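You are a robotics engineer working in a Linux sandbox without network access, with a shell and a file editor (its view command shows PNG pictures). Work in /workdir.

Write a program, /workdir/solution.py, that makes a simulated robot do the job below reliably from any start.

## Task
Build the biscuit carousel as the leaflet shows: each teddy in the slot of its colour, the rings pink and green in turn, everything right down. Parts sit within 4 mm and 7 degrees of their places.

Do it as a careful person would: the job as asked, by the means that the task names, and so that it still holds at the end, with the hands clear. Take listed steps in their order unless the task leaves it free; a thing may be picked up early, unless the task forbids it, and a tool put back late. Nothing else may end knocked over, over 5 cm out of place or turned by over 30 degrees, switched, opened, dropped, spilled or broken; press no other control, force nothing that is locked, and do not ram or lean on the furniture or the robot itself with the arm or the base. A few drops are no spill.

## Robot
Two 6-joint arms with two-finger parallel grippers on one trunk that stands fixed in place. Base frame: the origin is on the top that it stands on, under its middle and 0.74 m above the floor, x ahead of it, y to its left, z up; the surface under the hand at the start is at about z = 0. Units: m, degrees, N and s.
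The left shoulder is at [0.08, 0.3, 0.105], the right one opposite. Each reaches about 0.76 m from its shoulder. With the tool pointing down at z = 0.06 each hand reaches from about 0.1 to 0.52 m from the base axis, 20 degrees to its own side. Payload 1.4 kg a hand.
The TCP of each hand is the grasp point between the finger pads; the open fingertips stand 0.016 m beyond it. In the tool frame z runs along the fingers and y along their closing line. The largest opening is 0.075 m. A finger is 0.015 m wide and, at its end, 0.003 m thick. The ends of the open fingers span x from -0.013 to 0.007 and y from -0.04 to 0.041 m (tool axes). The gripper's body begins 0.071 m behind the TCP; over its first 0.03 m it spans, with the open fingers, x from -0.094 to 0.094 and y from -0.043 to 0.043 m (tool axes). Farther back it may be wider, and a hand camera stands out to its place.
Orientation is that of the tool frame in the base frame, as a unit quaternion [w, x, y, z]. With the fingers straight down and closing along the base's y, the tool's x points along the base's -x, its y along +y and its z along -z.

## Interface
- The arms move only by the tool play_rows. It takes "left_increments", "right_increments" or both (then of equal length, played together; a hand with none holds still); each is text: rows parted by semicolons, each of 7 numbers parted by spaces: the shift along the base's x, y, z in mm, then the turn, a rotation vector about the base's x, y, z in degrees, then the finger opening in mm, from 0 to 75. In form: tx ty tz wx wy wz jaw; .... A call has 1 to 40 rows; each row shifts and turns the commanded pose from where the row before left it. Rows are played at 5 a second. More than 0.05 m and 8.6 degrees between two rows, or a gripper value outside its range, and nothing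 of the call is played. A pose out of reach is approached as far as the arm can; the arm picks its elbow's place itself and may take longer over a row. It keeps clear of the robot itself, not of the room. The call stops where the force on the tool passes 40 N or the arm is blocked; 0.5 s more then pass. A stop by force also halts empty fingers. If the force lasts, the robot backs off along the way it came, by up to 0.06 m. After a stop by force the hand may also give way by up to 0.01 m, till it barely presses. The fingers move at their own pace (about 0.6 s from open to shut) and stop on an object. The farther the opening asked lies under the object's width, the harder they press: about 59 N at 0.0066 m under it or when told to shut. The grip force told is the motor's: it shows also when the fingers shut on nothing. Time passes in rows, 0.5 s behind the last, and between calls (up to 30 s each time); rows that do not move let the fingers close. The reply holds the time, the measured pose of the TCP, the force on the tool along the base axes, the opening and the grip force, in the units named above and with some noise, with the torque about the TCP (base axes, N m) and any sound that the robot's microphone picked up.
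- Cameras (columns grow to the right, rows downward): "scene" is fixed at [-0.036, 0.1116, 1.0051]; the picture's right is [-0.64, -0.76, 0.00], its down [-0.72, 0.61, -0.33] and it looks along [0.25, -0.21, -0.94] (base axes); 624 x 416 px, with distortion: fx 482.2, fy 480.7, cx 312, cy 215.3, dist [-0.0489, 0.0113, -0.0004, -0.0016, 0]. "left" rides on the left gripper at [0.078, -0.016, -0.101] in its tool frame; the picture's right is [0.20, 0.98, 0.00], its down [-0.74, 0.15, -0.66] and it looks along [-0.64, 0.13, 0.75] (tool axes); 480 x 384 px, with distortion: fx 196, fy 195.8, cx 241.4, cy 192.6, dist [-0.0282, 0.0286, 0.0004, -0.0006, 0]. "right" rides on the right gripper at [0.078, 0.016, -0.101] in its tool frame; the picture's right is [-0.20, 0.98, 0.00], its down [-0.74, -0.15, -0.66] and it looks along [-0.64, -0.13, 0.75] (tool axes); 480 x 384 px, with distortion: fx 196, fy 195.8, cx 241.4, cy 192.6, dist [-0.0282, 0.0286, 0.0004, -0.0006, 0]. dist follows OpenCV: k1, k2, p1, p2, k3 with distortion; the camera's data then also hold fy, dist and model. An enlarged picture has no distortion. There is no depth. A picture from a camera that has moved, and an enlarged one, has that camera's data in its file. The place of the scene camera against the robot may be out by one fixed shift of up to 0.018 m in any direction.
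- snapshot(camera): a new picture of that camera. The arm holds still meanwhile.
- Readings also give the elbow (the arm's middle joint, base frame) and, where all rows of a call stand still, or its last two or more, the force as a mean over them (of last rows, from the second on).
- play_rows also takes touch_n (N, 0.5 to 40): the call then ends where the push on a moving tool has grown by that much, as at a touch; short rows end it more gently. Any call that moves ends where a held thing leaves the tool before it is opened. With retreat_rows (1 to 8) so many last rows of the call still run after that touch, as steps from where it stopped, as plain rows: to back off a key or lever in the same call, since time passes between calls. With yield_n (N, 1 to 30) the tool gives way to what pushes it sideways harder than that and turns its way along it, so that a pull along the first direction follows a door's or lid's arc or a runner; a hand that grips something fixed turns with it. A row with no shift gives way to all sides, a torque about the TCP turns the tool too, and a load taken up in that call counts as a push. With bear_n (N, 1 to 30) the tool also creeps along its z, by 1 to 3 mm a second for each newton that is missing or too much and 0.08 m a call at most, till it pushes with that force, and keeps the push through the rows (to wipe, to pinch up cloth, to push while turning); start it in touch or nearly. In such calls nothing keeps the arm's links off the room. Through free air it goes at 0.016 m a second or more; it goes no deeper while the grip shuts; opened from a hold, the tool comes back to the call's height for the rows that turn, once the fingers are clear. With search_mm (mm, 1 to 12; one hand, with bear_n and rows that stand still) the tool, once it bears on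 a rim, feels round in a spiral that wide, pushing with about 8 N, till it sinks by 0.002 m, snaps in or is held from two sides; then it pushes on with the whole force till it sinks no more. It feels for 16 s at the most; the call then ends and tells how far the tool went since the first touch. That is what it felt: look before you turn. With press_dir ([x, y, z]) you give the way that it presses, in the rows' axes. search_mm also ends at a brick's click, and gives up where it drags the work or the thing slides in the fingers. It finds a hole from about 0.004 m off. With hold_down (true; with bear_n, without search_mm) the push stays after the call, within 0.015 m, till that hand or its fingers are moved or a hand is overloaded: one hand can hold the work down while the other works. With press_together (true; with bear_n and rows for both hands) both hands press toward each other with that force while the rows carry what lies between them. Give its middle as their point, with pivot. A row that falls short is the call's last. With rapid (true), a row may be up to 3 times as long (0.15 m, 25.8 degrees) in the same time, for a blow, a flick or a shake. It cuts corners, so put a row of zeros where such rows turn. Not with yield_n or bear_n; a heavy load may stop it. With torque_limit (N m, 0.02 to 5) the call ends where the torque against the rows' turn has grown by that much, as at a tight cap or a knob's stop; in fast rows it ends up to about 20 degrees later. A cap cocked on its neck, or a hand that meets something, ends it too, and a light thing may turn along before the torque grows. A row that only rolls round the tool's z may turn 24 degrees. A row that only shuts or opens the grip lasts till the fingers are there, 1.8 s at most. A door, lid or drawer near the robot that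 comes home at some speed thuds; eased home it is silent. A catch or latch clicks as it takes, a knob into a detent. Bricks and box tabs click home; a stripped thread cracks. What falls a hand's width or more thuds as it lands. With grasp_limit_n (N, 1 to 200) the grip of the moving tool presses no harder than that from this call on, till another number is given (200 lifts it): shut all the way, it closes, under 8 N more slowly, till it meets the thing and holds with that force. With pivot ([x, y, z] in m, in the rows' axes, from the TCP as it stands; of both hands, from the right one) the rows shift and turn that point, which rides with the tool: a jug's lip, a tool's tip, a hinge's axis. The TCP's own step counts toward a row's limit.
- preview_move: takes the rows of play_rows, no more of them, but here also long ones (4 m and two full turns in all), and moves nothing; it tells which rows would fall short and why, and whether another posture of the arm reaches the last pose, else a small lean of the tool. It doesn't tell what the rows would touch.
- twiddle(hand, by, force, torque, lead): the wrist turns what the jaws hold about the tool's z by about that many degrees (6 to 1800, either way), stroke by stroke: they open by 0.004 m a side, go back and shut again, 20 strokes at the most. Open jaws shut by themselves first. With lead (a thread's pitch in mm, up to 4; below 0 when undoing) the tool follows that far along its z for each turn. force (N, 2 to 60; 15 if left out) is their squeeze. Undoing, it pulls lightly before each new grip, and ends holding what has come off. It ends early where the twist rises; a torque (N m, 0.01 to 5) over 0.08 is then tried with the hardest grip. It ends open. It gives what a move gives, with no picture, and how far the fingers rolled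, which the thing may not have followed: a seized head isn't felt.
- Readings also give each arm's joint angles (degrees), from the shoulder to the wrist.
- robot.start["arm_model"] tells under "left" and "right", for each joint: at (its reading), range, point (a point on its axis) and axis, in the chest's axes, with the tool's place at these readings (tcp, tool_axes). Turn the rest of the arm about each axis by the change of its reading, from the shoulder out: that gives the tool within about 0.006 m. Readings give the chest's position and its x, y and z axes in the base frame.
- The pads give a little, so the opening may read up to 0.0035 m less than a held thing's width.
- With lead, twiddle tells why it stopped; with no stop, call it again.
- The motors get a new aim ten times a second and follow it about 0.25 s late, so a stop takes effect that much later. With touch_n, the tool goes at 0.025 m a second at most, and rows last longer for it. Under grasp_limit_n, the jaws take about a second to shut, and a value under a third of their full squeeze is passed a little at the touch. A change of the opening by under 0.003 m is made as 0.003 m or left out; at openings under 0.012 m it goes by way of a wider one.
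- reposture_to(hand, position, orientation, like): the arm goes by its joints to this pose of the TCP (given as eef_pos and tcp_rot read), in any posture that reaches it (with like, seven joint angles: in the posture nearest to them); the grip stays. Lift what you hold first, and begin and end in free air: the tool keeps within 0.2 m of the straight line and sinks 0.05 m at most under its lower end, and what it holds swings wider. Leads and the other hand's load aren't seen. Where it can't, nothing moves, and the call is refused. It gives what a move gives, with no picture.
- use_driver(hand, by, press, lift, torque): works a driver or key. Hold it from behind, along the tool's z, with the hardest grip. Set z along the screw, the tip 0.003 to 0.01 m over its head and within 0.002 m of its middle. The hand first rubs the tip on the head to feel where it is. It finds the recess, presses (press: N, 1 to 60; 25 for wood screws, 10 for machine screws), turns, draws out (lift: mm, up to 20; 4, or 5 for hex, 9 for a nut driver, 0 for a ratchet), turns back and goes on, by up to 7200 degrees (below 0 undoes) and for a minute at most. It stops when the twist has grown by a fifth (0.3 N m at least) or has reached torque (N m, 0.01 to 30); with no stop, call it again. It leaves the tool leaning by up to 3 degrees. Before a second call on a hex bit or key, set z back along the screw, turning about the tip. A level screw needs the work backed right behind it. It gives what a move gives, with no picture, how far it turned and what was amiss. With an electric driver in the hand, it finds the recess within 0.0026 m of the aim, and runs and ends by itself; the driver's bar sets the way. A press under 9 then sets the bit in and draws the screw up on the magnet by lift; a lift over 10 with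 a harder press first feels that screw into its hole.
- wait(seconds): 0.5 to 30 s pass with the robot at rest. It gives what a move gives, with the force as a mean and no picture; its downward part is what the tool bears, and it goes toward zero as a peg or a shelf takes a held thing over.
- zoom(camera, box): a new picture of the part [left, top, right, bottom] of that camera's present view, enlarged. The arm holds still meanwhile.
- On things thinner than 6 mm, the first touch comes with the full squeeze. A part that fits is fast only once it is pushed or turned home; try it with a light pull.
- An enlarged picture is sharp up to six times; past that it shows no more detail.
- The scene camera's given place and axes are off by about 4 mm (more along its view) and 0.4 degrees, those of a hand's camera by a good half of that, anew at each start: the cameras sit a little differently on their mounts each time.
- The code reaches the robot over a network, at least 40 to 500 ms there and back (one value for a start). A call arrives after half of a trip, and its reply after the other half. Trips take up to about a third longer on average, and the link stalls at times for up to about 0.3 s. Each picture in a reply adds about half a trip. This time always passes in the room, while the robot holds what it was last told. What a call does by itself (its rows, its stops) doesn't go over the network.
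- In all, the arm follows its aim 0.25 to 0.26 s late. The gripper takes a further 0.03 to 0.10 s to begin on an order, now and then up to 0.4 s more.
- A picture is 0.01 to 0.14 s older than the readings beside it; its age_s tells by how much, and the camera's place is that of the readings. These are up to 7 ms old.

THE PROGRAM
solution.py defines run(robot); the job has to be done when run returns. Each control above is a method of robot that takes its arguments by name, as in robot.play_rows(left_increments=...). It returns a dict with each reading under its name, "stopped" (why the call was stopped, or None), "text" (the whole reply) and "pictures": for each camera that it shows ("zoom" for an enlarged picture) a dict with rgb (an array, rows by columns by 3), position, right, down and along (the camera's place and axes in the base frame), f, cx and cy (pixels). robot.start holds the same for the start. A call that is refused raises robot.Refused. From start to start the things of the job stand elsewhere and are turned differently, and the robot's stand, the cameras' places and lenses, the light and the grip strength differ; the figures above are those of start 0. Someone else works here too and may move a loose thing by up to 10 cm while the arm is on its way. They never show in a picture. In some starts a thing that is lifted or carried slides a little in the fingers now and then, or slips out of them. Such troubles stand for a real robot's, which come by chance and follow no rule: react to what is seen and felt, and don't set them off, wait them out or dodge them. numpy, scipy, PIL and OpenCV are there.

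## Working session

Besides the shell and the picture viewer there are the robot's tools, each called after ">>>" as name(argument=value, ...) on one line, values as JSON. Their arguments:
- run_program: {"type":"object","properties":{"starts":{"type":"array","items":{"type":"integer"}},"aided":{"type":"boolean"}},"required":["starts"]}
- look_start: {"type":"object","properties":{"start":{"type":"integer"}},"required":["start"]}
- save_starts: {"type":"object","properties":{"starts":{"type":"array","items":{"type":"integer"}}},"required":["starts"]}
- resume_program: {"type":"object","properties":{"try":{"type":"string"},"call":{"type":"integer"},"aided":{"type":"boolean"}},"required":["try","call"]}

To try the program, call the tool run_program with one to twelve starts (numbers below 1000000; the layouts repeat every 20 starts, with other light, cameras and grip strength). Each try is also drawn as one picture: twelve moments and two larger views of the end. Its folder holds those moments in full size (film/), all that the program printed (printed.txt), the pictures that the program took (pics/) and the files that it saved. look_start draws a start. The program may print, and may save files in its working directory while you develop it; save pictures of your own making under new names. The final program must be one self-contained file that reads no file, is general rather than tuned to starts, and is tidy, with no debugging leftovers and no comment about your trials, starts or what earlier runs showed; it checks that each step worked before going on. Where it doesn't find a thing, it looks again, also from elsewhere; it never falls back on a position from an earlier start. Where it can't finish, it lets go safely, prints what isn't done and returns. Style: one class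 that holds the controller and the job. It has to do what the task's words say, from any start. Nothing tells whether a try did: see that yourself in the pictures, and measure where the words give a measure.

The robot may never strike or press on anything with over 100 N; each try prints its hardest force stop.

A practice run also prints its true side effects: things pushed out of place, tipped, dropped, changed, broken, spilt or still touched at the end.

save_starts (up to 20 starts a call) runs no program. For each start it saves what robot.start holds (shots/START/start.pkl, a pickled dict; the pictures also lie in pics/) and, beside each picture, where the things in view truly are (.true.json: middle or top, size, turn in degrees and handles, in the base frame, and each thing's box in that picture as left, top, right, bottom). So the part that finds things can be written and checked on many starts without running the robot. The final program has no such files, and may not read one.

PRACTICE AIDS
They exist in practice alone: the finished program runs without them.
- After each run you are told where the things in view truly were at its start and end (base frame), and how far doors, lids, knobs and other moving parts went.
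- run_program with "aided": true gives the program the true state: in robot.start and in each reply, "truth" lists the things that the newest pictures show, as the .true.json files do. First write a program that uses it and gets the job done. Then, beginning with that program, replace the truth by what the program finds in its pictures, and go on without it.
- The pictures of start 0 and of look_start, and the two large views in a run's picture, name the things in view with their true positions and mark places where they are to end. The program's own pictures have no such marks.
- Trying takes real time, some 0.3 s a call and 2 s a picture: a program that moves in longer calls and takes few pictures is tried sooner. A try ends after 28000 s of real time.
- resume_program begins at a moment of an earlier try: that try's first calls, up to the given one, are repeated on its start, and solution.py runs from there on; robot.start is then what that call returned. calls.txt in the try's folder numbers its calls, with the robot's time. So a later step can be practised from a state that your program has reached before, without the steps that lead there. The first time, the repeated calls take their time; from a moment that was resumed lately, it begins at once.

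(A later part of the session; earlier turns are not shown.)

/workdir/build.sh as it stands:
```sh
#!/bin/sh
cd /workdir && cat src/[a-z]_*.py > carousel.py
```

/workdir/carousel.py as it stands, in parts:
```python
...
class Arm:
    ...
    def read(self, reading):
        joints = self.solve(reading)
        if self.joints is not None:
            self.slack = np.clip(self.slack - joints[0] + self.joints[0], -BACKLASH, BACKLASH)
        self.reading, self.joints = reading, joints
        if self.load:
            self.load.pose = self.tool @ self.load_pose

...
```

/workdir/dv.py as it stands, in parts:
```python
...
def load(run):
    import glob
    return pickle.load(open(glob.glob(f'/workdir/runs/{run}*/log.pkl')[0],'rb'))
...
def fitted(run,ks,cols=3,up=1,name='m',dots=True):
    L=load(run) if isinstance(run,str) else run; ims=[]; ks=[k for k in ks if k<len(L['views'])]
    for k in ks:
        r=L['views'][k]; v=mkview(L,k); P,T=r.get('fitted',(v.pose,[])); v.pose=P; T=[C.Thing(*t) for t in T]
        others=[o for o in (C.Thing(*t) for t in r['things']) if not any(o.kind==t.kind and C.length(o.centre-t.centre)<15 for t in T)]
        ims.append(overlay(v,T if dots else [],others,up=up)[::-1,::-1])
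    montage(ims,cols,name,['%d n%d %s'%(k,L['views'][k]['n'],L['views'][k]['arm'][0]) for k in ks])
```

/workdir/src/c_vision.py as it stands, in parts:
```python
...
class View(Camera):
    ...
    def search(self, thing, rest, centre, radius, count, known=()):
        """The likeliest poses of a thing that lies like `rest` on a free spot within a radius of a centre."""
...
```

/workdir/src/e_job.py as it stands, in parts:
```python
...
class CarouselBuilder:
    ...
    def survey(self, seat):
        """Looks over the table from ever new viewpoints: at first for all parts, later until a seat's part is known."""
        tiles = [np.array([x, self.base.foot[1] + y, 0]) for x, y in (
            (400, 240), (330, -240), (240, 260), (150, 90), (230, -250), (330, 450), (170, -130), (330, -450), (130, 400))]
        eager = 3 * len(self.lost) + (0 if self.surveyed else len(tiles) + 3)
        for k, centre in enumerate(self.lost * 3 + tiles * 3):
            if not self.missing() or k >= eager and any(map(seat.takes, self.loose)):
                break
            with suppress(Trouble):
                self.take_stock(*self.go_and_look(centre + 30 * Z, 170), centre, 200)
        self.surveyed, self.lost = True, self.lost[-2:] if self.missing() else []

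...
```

```bash
cd /workdir && sed -i 's/(230, -250)/(205, -250)/' src/e_job.py && ./build.sh; f(){ n=$(grep -n "$2" runs/035_start$1/dev.txt | head -1 | cut -d: -f1); echo "== $1"; sed -n "$((n-$3)),$((n+$4))p" runs/035_start$1/dev.txt | cut -c1-200; }; f 4 "pole lies otherwise" 7 8; f 7 "pole does not sit\|pole lies" 14 3; f 7 "cannot reach" 3 2; f 13 "base is not where" 4 4
```

```text
== 4
     T[-2.4 -0.5 -5.2] miss [ 3.3 -0.8 -0.1] Fz -0.3 sq 13.3
     T[-2.2  0.5 -4.4] miss [ 3.3 -1.5  4.4] Fz 4.5 sq 13.7
     T[-4.8  2.3 -9.4] miss [ 5.9 -3.  10.3] Fz 2.6 sq 13.1
[413 t751]  sight v164 pole 0.47/74 0.74/101; 0.20/122 0.73/100; part [ -1.7   0.4  -4.6 -18.8  10.2 -41.9] base [-4.4 -0.5 -2.1 -0.1  0.3 -0.3] TRUE [405. -95.  67.] yaw -144.0 tilt 2
[413 t751]    above [-20.6 -13.4  16.6]
[416 t754]  sight v166 pole 0.47/154 0.69/83; part [ -4.8   3.4  -3.1 -35.2  13.7 -28.8] base [-3.9 -1.3 -1.6 -0.   0.4 -0.4] TRUE [403. -95.  84.] yaw -144.0 tilt 2
[416 t754]    above [-18.9 -10.5  38. ]
Trying again: the red pole lies otherwise in the fingers than planned.
[416 t754] RECOVER [('left', 'red pole', 13.9, 7.9), ('right', 'None', 0.0, 74.9)]
[421 t765] PLAN red pole left cost 10 tilt 51 width 9 short 0 posts 3
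[425 t778] MOVEBASE [-5.5 -1.8 -2.5  0.   0.2 -0.8] TRUE [362. -54.  65.] yaw -90.0 tilt 0
[425 t778]  sight v168 pole 0.58/368 0.62/91; 0.75/335 0.61/89; part [ 12.   -0.6  11.4 118.3 -23.7 120.7] base [ 0.   0.  -2.5  0.   0.2 -0. ] TRUE [ 415. -103.   86.] yaw 134.0 tilt 16
[425 t778]    above [ 17.3 -22.   22.2]
Trying again: the red pole lies otherwise in the fingers than planned.
[425 t778] RECOVER [('left', 'red pole', 13.5, 7.9), ('right', 'None', 0.1, 74.9)]
[429 t790] PLAN red pole left cost 5 tilt 41 width 9 short 0 posts 3
== 7
     g[ 0.4 -0.3 -4.2] miss [-0.5 -1.1 -0.1] Fz 0.5 sq 25.4
     T[ 0.2  1.3 -6.9] miss [-0.3  2.1 -5.6] Fz 1.6 sq 25.3
     T[ 0.  -1.4  1.1] miss [ 0.2  1.4 -0.7] Fz 0.6 sq 25.9
     T[-0.3 -1.3 -3.8] miss [-0.8  1.6 -1.7] Fz 1.3 sq 25.4
     T[ 0.7 -1.  -2.9] miss [-0.4  1.5 -2.8] Fz 1.2 sq 25.1
     T[ 0.3 -0.6 -2.3] miss [-0.2  1.1  1.3] Fz 1.4 sq 25.3
[563 t1096]  sight v218 pole 0.72/212 0.74/93; part [ 1.4  0.9 -0.8 -2.9  0.2 -3.8] base [ 1.4 -1.5 -0.7  0.1  0.4 -0.3] TRUE [ 262. -176.   67.] yaw -127.0 tilt 2
[563 t1096]    above [-0.4  3.6 -0.2]
[567 t1101]  sight v220 pole 0.77/291 0.65/71; part [ 0.   3.  -0.2 -0.6 -0.1 13.8] base [ 1.3 -1.4 -1.1  0.2  0.1 -0.1] TRUE [ 262. -175.   67.] yaw -127.0 tilt 3
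[567 t1101]  INSPECT [4.7 0.8]
[571 t1104]  sight v223 pole 0.80/248 0.74/143; part [ 1.2  3.3  0.9 -0.2 -0.4  2.7] base [ 2.2 -1.5 -0.3  0.1  0.1 -0.3] TRUE [ 262. -175.   67.] yaw -127.0 tilt 3
[571 t1104]  INSPECT [4.8 0.5]
[576 t1117]  sight v226 pole 0.87/164 0.79/105; part [  -1.3   -2.4   19.5    2.1   -4.1 -172.1] base [ 0.5 -1.8  0.3  0.1  0.  -0.3] TRUE [ 262. -175.   67.] yaw -127.0 tilt 3
[576 t1117]  INSPECT [19.8  3.2]
Trying again: the red pole does not sit in its seat.
[576 t1117] RECOVER [('left', 'None', 0.1, 21.8), ('right', 'None', 0.0, 74.9)]
[580 t1126] PLAN red pole right cost 10 tilt 24 width 9 short 0 posts 3
[585 t1145]  locate v228 pole like 0.66 [ 261.7 -173.6   67.3] moved [  -1.8   -1.3  -19.1   -1.    -1.  -178.4] TRUE [ 262. -175.   67.] yaw -127.0 tilt 3
== 7
     T[ -0.1  -0.3 -24.3] miss [-0.5  0.2  0.4] Fz 2.0 sq 9.5
[276 t607]  sight v120 ring 0.85/241 0.84/235; part [ 0.5 -0.6 -0.9  0.1  0.8  0.1] base [-1.   0.5 -0.2 -0.   0.1  0.1] TRUE [ 306. -136.  100.] yaw 23.0 tilt 0
[276 t607]    above [-0.8  0.8 -0.1]
Trying again: the left arm cannot reach where it should go.
[277 t610] RECOVER [('left', 'None', 0.0, 54.3), ('right', 'None', 0.0, 75.0)]
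[283 t626] PLAN pink ring right cost 15 tilt 24 width 41 short 0 posts 3
== 13
[440 t777]  sight v168 pole 0.70/266 0.81/113; part [ 0.  -0.5  1.   2.5  0.7  4.6] base [-1.1 -0.5 -3.6  0.   0.2 -0.5] TRUE [ 354. -149.  102.] yaw -132.0 tilt 0
[440 t777]    above [ 1.9  2.1 35.2]
     g[-1.9 -0.9 -8.3] miss [ 0.2  1.2 -0.2] Fz 2.2 sq 25.6
[443 t779]  sight v170 pole 0.69/232 0.36/121; part [ 2.5  0.2 -1.3  2.3 -1.1  4.2] base None TRUE [ 352. -148.   93.] yaw -133.0 tilt 0
Trying again: the base is not where it was.
[443 t779] RECOVER [('left', 'red pole', 25.6, 7.9), ('right', 'None', 0.0, 75.1)]
[450 t796] MOVEBASE [-1.   0.2  0.3 -0.  -0.2  0.2] TRUE [ 311. -108.   65.] yaw -91.0 tilt 0
[450 t796] PLAN red pole left cost 5 tilt 36 width 9 short 0 posts 3
[454 t810]  sight v173 pole 0.70/274 0.89/96; part [ 2.   0.  -0.8  2.7  0.   4.6] base [-1.4  0.7 -1.6  0.3  0.4 -0.5] TRUE [ 353. -147.  100.] yaw -112.0 tilt 0
```

```bash
cd /workdir && export OMP_NUM_THREADS=1 OPENBLAS_NUM_THREADS=1; f(){ n=$(grep -n "$2" runs/035_start$1/dev.txt | head -1 | cut -d: -f1); echo "== $1"; sed -n "$((n-$3)),$((n+$4))p" runs/035_start$1/dev.txt | cut -c1-200; }; f 4 "pole lies otherwise" 20 -8;  f 7 "cannot reach" -2 8; f 7 "pole does not sit" -3 9; python3 - <<'E'
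from dv import *
from carousel import *
L=load('035_start4'); fitted(L,[160,161,162,163,164,165],3)
E
```

```text
== 4
[396 t732]  sight v158 pole 0.62/94 0.74/99; part [ 1.   0.6 -1.3 -4.   0.9 -2.8] base [-3.  -0.1 -2.4  0.2  0.4 -0. ] TRUE [406. -95.  67.] yaw -141.0 tilt 1
[396 t732]    above [2.4 1.8 8.4]
[399 t735]  sight v160 pole 0.69/204 0.69/74; part [-0.3 -0.4 -0.1  0.7  0.2 -1. ] base [-2.4 -0.7 -1.9  0.1  0.3 -0. ] TRUE [405. -95.  92.] yaw -142.0 tilt 1
[399 t735]    above [-0.8  0.7 33.9]
     g[ 0.8 -1.  -6.9] miss [-0.7  1.2 -0.5] Fz 0.6 sq 13.3
[402 t737]  sight v162 pole 0.69/169 0.68/82; part [ 0.4  0.1 -0.5 -0.5 -0.1  0.1] base [-2.2 -0.  -2.8  0.2  0.3 -0. ] TRUE [404. -95.  86.] yaw -142.0 tilt 1
[402 t737]    above [-0.8  1.5 27.5]
     g[-1.5 -1.3 -3.5] miss [ 2.8  0.7 -0.1] Fz -0.4 sq 13.5
     g[-2.4 -0.2  0.1] miss [ 2.2 -0.   0.7] Fz 0.2 sq 13.8
     g[-1.6 -0.2 -0.7] miss [ 1.8 -0.6  0.8] Fz -0.4 sq 13.4
     g[-1.   0.5 -0.8] miss [ 1.4 -0.3  0.6] Fz -0.8 sq 13.0
     T[-1.   0.1 -7.6] miss [ 1.9 -0.3 -0.8] Fz 0.9 sq 14.1
     T[-1.7  0.3 -3.7] miss [3.1 0.6 0.7] Fz 0.7 sq 13.0
== 7
== 7bash: n--2: arithmetic syntax error in expression (error token is "2")
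bash: n--3: arithmetic syntax error in expression (error token is "3")
```

View /workdir/v/m.png

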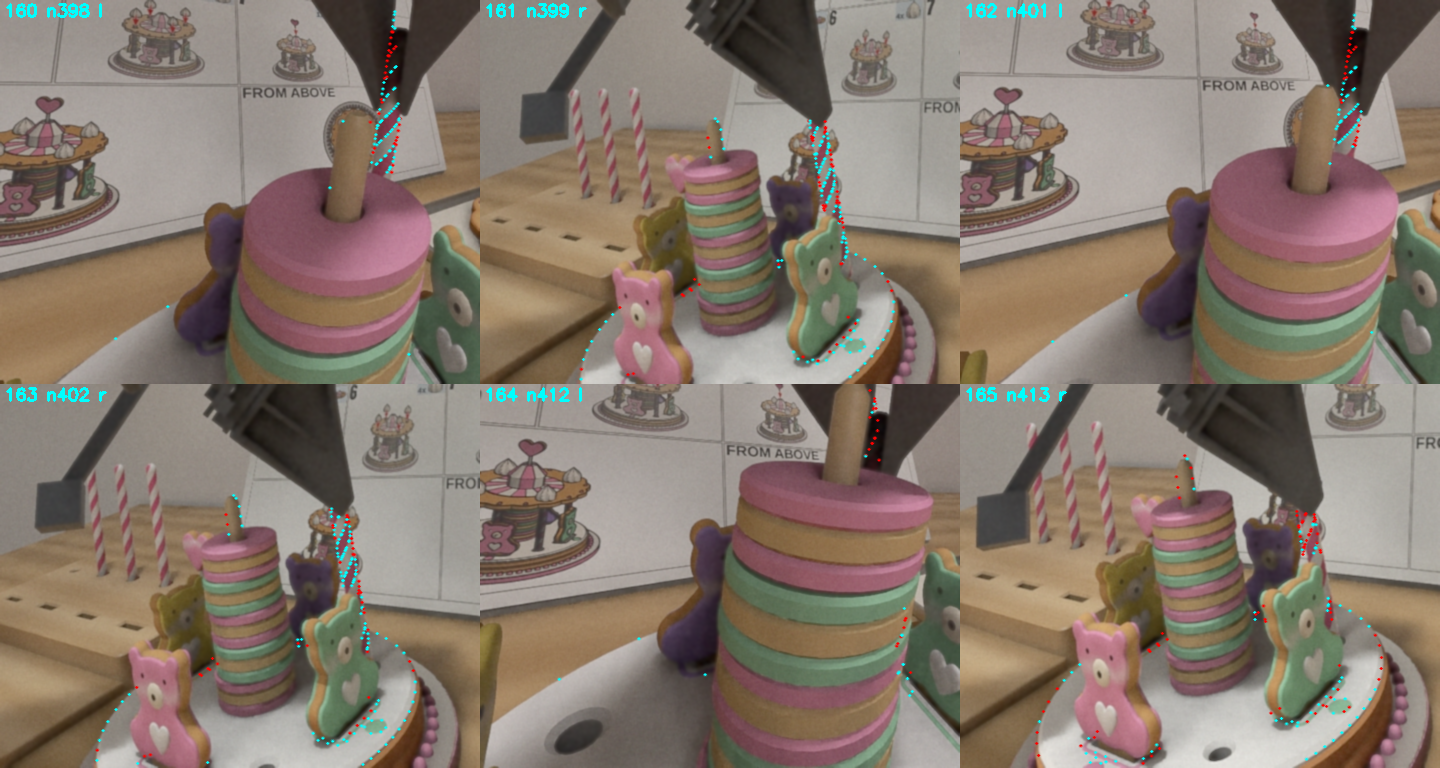

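```bash
cd /workdir; f(){ n=$(grep -n "$2" runs/035_start$1/dev.txt | head -1 | cut -d: -f1); echo "== $1"; sed -n "$((n+($3))),$((n+($4)))p" runs/035_start$1/dev.txt | cut -c1-170; }; f 4 "pole lies otherwise" -40 -21;  f 7 "cannot reach" 3 9; grep -h "PLAN red" runs/03[45]_start*/dev.txt | awk '{print $8"/"$10}' | tr '\n' ' '
```

```text
== 4
     g[-0.8 -0.5 -2.4] miss [ 0.4 -0.1  1.4] Fz 1.3 sq 13.3
     T[ 0.  -0.4 -8.3] miss [ 1.1  1.2 -0.7] Fz 1.5 sq 13.4
     T[-0.6 -1.1 -3.8] miss [ 0.8  1.2 -4. ] Fz -0.6 sq 13.3
     T[-0.7 -0.6 -0.6] miss [ 0.8 -0.1  1.6] Fz 0.1 sq 13.6
     T[-0.5  0.3 -6.1] miss [ 0.3 -0.3  6. ] Fz 3.2 sq 13.5
     T[ -0.    0.1 -10.9] miss [ 5.7 -6.5  9.5] Fz 7.1 sq 14.0
[381 t715]  sight v152 pole 0.60/112 0.72/98; part [ 0.5  0.6 -1.2  2.2  5.5  4. ] base [-2.6  0.  -3.7  0.2  0.4  0.2] TRUE [408. -97.  67.] yaw -141.0 tilt 3
[381 t715]    above [ 1.   1.3 10.3]
[384 t718]  sight v154 pole 0.71/203 0.69/77; part [ 0.6 -0.2  1.5 13.3  1.2 13.3] base [-2.6  0.3 -2.4  0.7  0.4 -0. ] TRUE [407. -98.  92.] yaw -141.0 tilt 3
[384 t718]    above [-1.2 -0.5 33. ]
     g[-3.8  3.9 -6.2] miss [1.  1.8 1.1] Fz 2.1 sq 13.4
[387 t721]  sight v156 pole 0.69/172 0.74/80; part [ 0.1 -0.1 -0.4 -0.1 -0.4  0. ] base [-1.9 -0.2 -1.8  0.4  0.4  0.1] TRUE [405. -94.  86.] yaw -141.0 tilt 1
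[387 t721]    above [ 0.4  2.  27.5]
     g[ 0.8 -0.8 -3.5] miss [0.9 1.5 0.4] Fz -0.7 sq 13.2
     g[-0.7 -1.4 -0.4] miss [ 0.1  0.6 -0.5] Fz -0.8 sq 13.4
     T[-0.4 -0.7 -6.5] miss [ 0.1  0.4 -3.7] Fz 0.7 sq 13.2
     T[-0.   0.  -0.8] miss [-0.4 -0.3  0.5] Fz 1.1 sq 13.6
     T[ 0.4  0.2 -5. ] miss [ 0.2 -0.5 -0.7] Fz 2.6 sq 13.0
     T[-0.1  0.2 -3.8] miss [ 2.4 -1.5  3.2] Fz 4.1 sq 13.6
     T[-3.4  2.1 -8.2] miss [ 3.9 -3.8  9.2] Fz 2.8 sq 13.5
== 7
[288 t642]  locate v122 ring like 0.98 [ 305.1 -135.2   99. ] moved [-0.1 -1.1  0.   0.4  0.6  1.3] TRUE [ 306. -136.  100.] yaw 23.0 tilt 0
[290 t646]  locate v123 ring like 0.97 [ 305.8 -135.6   99.1] moved [ 0.2  0.9  0.1  0.5 -0.2  0.2] TRUE [ 306. -136.  100.] yaw 23.0 tilt 0
[293 t649]  locate v124 ring like 0.98 [ 305.9 -135.4   99.4] moved [-0.2 -0.   0.3 -0.1 -0.1  0.3] TRUE [ 306. -136.  100.] yaw 23.0 tilt 0
[295 t653]  held width 41.2 force 10.6 steps 1
[299 t657]  sight v125 ring 0.86/244 0.84/293; part [-0.  -0.  -0.  -0.   0.7  0.1] base [-1.4  0.  -0.7 -0.1  0.1 -0.2] TRUE [ 307. -135.  154.] yaw 20.0 tilt 0
[299 t657]    above [ 1.2  0.4 54.3]
     g[-1.2 -0.4 -8.4] miss [ 0.6 -0.   0.5] Fz 1.1 sq 10.1
8/35 6/37 7/35 8/35 7/35 7/35 8/35 8/35 9/45 7/35 7/35 6/35 7/35 7/35 6/35 6/35 6/35 8/45 8/35 8/35 7/35 7/35 8/35 7/35 8/45 7/35 8/35 7/35 8/35 7/35 8/35 5/36 7/35 8/35 7/35 8/35 7/35 7/35 8/35 10/51 5/41 7/35 7/35 7/35 7/35 8/35 7/35 7/35 7/35 7/35 8/35 10/24 3/23 7/35 
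```

```bash
cd /workdir; export OMP_NUM_THREADS=1 OPENBLAS_NUM_THREADS=1; f(){ n=$(grep -n "$2" runs/035_start$1/dev.txt | head -1 | cut -d: -f1); sed -n "$((n+($3))),$((n+($4)))p" runs/035_start$1/dev.txt | cut -c1-170; }; f 4 "pole lies otherwise" -51 -41; cat bench.py | head -40; cat > ax.py <<'E'
"""axial error of held poles: believed height above seat minus the true one"""
import re,glob,sys
for run in sorted(glob.glob('runs/%s_start*'%sys.argv[1])):
    T=open(run+'/dev.txt').read().split('\n'); out=''
    for a,b in zip(T,T[1:]):
        if 'PLAN red' in a: out+=' |'
        m=re.search(r'sight v(\d+) pole.*TRUE \[(.*?)\]',a); k=re.search(r'above \[(.*?)\]',b)
        if m and k: out+=' %.0f'%(float(k[1].split()[2])-(float(m[2].split()[2])-67))
    print(run[5:],out)
E
python3 ax.py '03[45]'
```

```text
[354 t668] checkpoint
[354 t668] PLAN red pole left cost 8 tilt 35 width 9 short 0 posts 3
[357 t678]  locate v145 pole like 0.84 [467.2 300.8  67. ] moved [-0.2  3.   0.1  0.9  0.4  3.4] TRUE [466. 301.  67.] yaw -90.0 tilt 0
[359 t682]  locate v146 pole like 0.85 [467.7 301.5  66.5] moved [ 0.5 -1.4 -0.5 -0.6 -0.4 -4.9] TRUE [466. 301.  67.] yaw -90.0 tilt 0
[362 t686]  locate v147 pole like 0.79 [468.  301.4  66.5] moved [ 0.   0.1  0.   0.3 -0.3  3. ] TRUE [466. 301.  67.] yaw -90.0 tilt 0
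[366 t693]  held width 7.9 force 13.8 steps 1
[370 t703]  sight v148 pole 0.73/260 0.66/83; part [ -6.6  -1.5  -6.4 -50.5   0.5 -68.7] base [ 0.4 -0.3 -2.3  0.4  0.1  0.2] TRUE [408. -95. 102.] yaw -136.0 tilt 1
[370 t703]    above [ 1.1  1.5 45.4]
     g[ -1.7   0.4 -18.5] miss [-0.3  0.7 -0.7] Fz 1.4 sq 14.0
[373 t706]  sight v150 pole 0.71/171 0.69/86; part [ 0.8  0.3 -1.  -0.5 -0.1  0.3] base [-1.6 -0.2 -2.1  0.2  0.4  0.1] TRUE [407. -94.  84.] yaw -137.0 tilt 0
[373 t706]    above [ 1.7  2.3 26.4]
"""replays logged sight() calls"""
import sys,numpy as np,dv,carousel as C
from carousel import *
def builder(L,k):
    r=L['views'][k]; d=CarouselBuilder(type('R',(),dict(start=L['start']))); T=[Thing(*t) for t in r['things']]
    d.base=T[0]; d.loose=T[1:]; d.racks=[fixture(p,tuple(b)) for p,b in r['racks']]; d.surveyed=True
    for a,(tool,w) in zip(d.arms,r['tools']):
        e=next((v['errors'] for v in L['views'][k:k+4] if v['arm']==a.name),None)
        if e is not None: a.errors=e
        a.joints,a.width=a.joints_for(tool),w
    return d
def cases(L):
    V=L['views']; k=0
    while k<len(V)-1:
        if len(V[k].get('fitted',(0,[]))[1])==2 and V[k]['tag']:
            n=k
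            while n<len(V) and len(V[n].get('fitted',(0,[]))[1])==2 and V[n]['n']-V[k]['n']==n-k and n-k<V[k].get('count',2): n+=1
            yield k,n; k=n
        else: k+=1
def truth(r,t):
    T=[x for x in r['truth'] or [] if t.kind in x['name']]
    return min(T,key=lambda x:length(np.array(x['centre'])*1000-t.centre)) if T else None
def replay(L,k,n,keep=None):
    r=L['views'][k]; d=builder(L,k); arm=d.arms[r['arm']=='right']; (pk,pc,pp),(ak,_,ap)=r['fitted'][1]
    last=[e for e in L['log'][:r['n']-(L['views'][0]['n']-1 if False else 0)] if e['name']=='play_rows']
    held=r.get('held',None)
    if held is None: held=last[-1]['r'][arm.name+'_grasp_force']>1
    if 'was' in r and not held: d.loose.append(Thing(pk,pc,r['was']))
    part=min((t for t in d.loose if (t.kind,t.colour)==(pk,pc)),key=lambda t:length(t.foot-r.get('was',pp)[:3,3]))
    seat=min((s for s in d.seats if s.takes(part)),key=lambda s:length((apply(d.base.pose,s.pose[:3,3])-pp[:3,3])*(1,1,0.01)))
    if seat.on: seat.on.part=next(t for t in d.loose if t.kind=='roof')
    if held: arm.load,arm.load_pose=part,inverse(arm.tool)@part.pose
    else: d.loose.remove(part)
    todo=[(L['views'][i],dv.mkview(L,i)) for i in range(k,n)]; used=[]
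    def look(a,c,rad):
        q,v=min((x for x in todo if x[0]['arm']==a.name),key=lambda x:abs(x[0]['radius']-rad)); used.append(v); return v
    d.look=look; was=part.pose
    try: frame,share=d.sight(seat,part,arm)
    except Trouble as e: return k,str(part),held,str(e)
    if keep is not None: keep.update(d=d,views=used,part=part,frame=frame,arm=arm,seat=seat)
034_start0 
034_start10  | 6 7 7 11 | 4 2 4 | -1 -0 -0 | 0 -1 -0 | 0 0 0
034_start13 
034_start2  | -1 0 0 | 0 -1 -1 | -1 -0 -0 | -1 -1 -1
034_start5  | -0 0 -0 | -0 -1 -1 | 0 0 0 | -1 -1 -1
034_start8  | -1 -2 -1 | -1 -1 0 0 -0 0 -0 1 -0 | -1 -1 -0 | -0 -1 -1
035_start0  | 5 1 2 | 0 0 -0 | -2 -1 -2 | -1 -1 -1
035_start1 
035_start11  | -1 1 1 | 1 0 -0 | -0 -1 -1 | -1 -1 -1
035_start12  | -2 1 2 | 1 1 1 | -0 -1 -0 | 0 0 1
035_start13  | -0 -0 0 | 0 | -0 -0 0 | 0 -1 -1 | -11 -9 -7 -1 -0 0
035_start14 
035_start15  | 2 1 1 | 1 1 1 | 1 1 1 | -0 -1 -0
035_start3 
035_start4  | 10 9 10 8 8 8 9 8 17 21 | 3 | 2 2 1 | 1 1 1 | 0 0 -0 | 0 0 -0
035_start6  | 0 1 2 | 2 1 0 | 1 1 1 | -0 0 -0
035_start7  | 1 7 7 6 6 6 6 1 2 | 0 0 1 | -1 0 -0 | 1 | -4 -3 -3 | -2 -1 -1
035_start9 
```

```bash
cd /workdir; ls; wc -l src/*.py carousel.py; cat build.sh; cat full_dev.py; ls runs | tail -30
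```

```text
__pycache__
an1.py
an10.py
an11.py
an12.py
an13.py
an14.py
an15.py
an16.py
an2.py
an3.py
an4.py
an5.py
an6.py
an7.py
an8.py
an9.py
ax.py
bench.py
build.sh
cal_006_start12.pkl
cal_006_start4.pkl
car_old.py
carousel.py
col.py
colplot.py
dv.py
ed.py
fing.py
full_dev.py
grips.py
grips2.py
harness.py
kin.py
lay.py
lg.py
lib.py
lyr.py
mb.pkl
mb0.py
mb1.py
mb2.py
mb3.py
mb4.py
mb5.py
mb6.py
mb7.py
mb8.py
mb_res.pkl
meas.py
mg.py
mg2.py
miss.py
mont.py
o1.txt
o2.txt
pb.py
pics
rc.py
runs
selfcol.pkl
servo.pkl
shots
shp.py
sim.py
simfall.py
solution.py
src
src_034
src_035
src_v1
st.py
start0
t1.py
t10.py
t11.py
t12.py
t13.py
t14.py
t15.py
t16.py
t17.py
t2.py
t3.py
t4.py
t5.py
t6.py
t7.py
t8.py
t9.py
tile.py
v
vis.py
   104 src/a_geometry.py
   288 src/b_shapes.py
   289 src/c_vision.py
   172 src/d_arm.py
   904 src/e_job.py
  1757 carousel.py
  3514 total
#!/bin/sh
cd /workdir && cat src/[a-z]_*.py > carousel.py
import sys; sys.path.insert(0,'/workdir')
from harness import *
def run(robot): main(robot,lambda d:d.build())
031_start7
031_start8
032_start3
032_start6
032_start8
033_start6
034_start0
034_start10
034_start13
034_start2
034_start5
034_start8
035_start0
035_start1
035_start11
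035_start12
035_start13
035_start14
035_start15
035_start3
035_start4
035_start6
035_start7
035_start9
036_start6
037_start6
038_start6
039_start6
040_start6
041_start6
```

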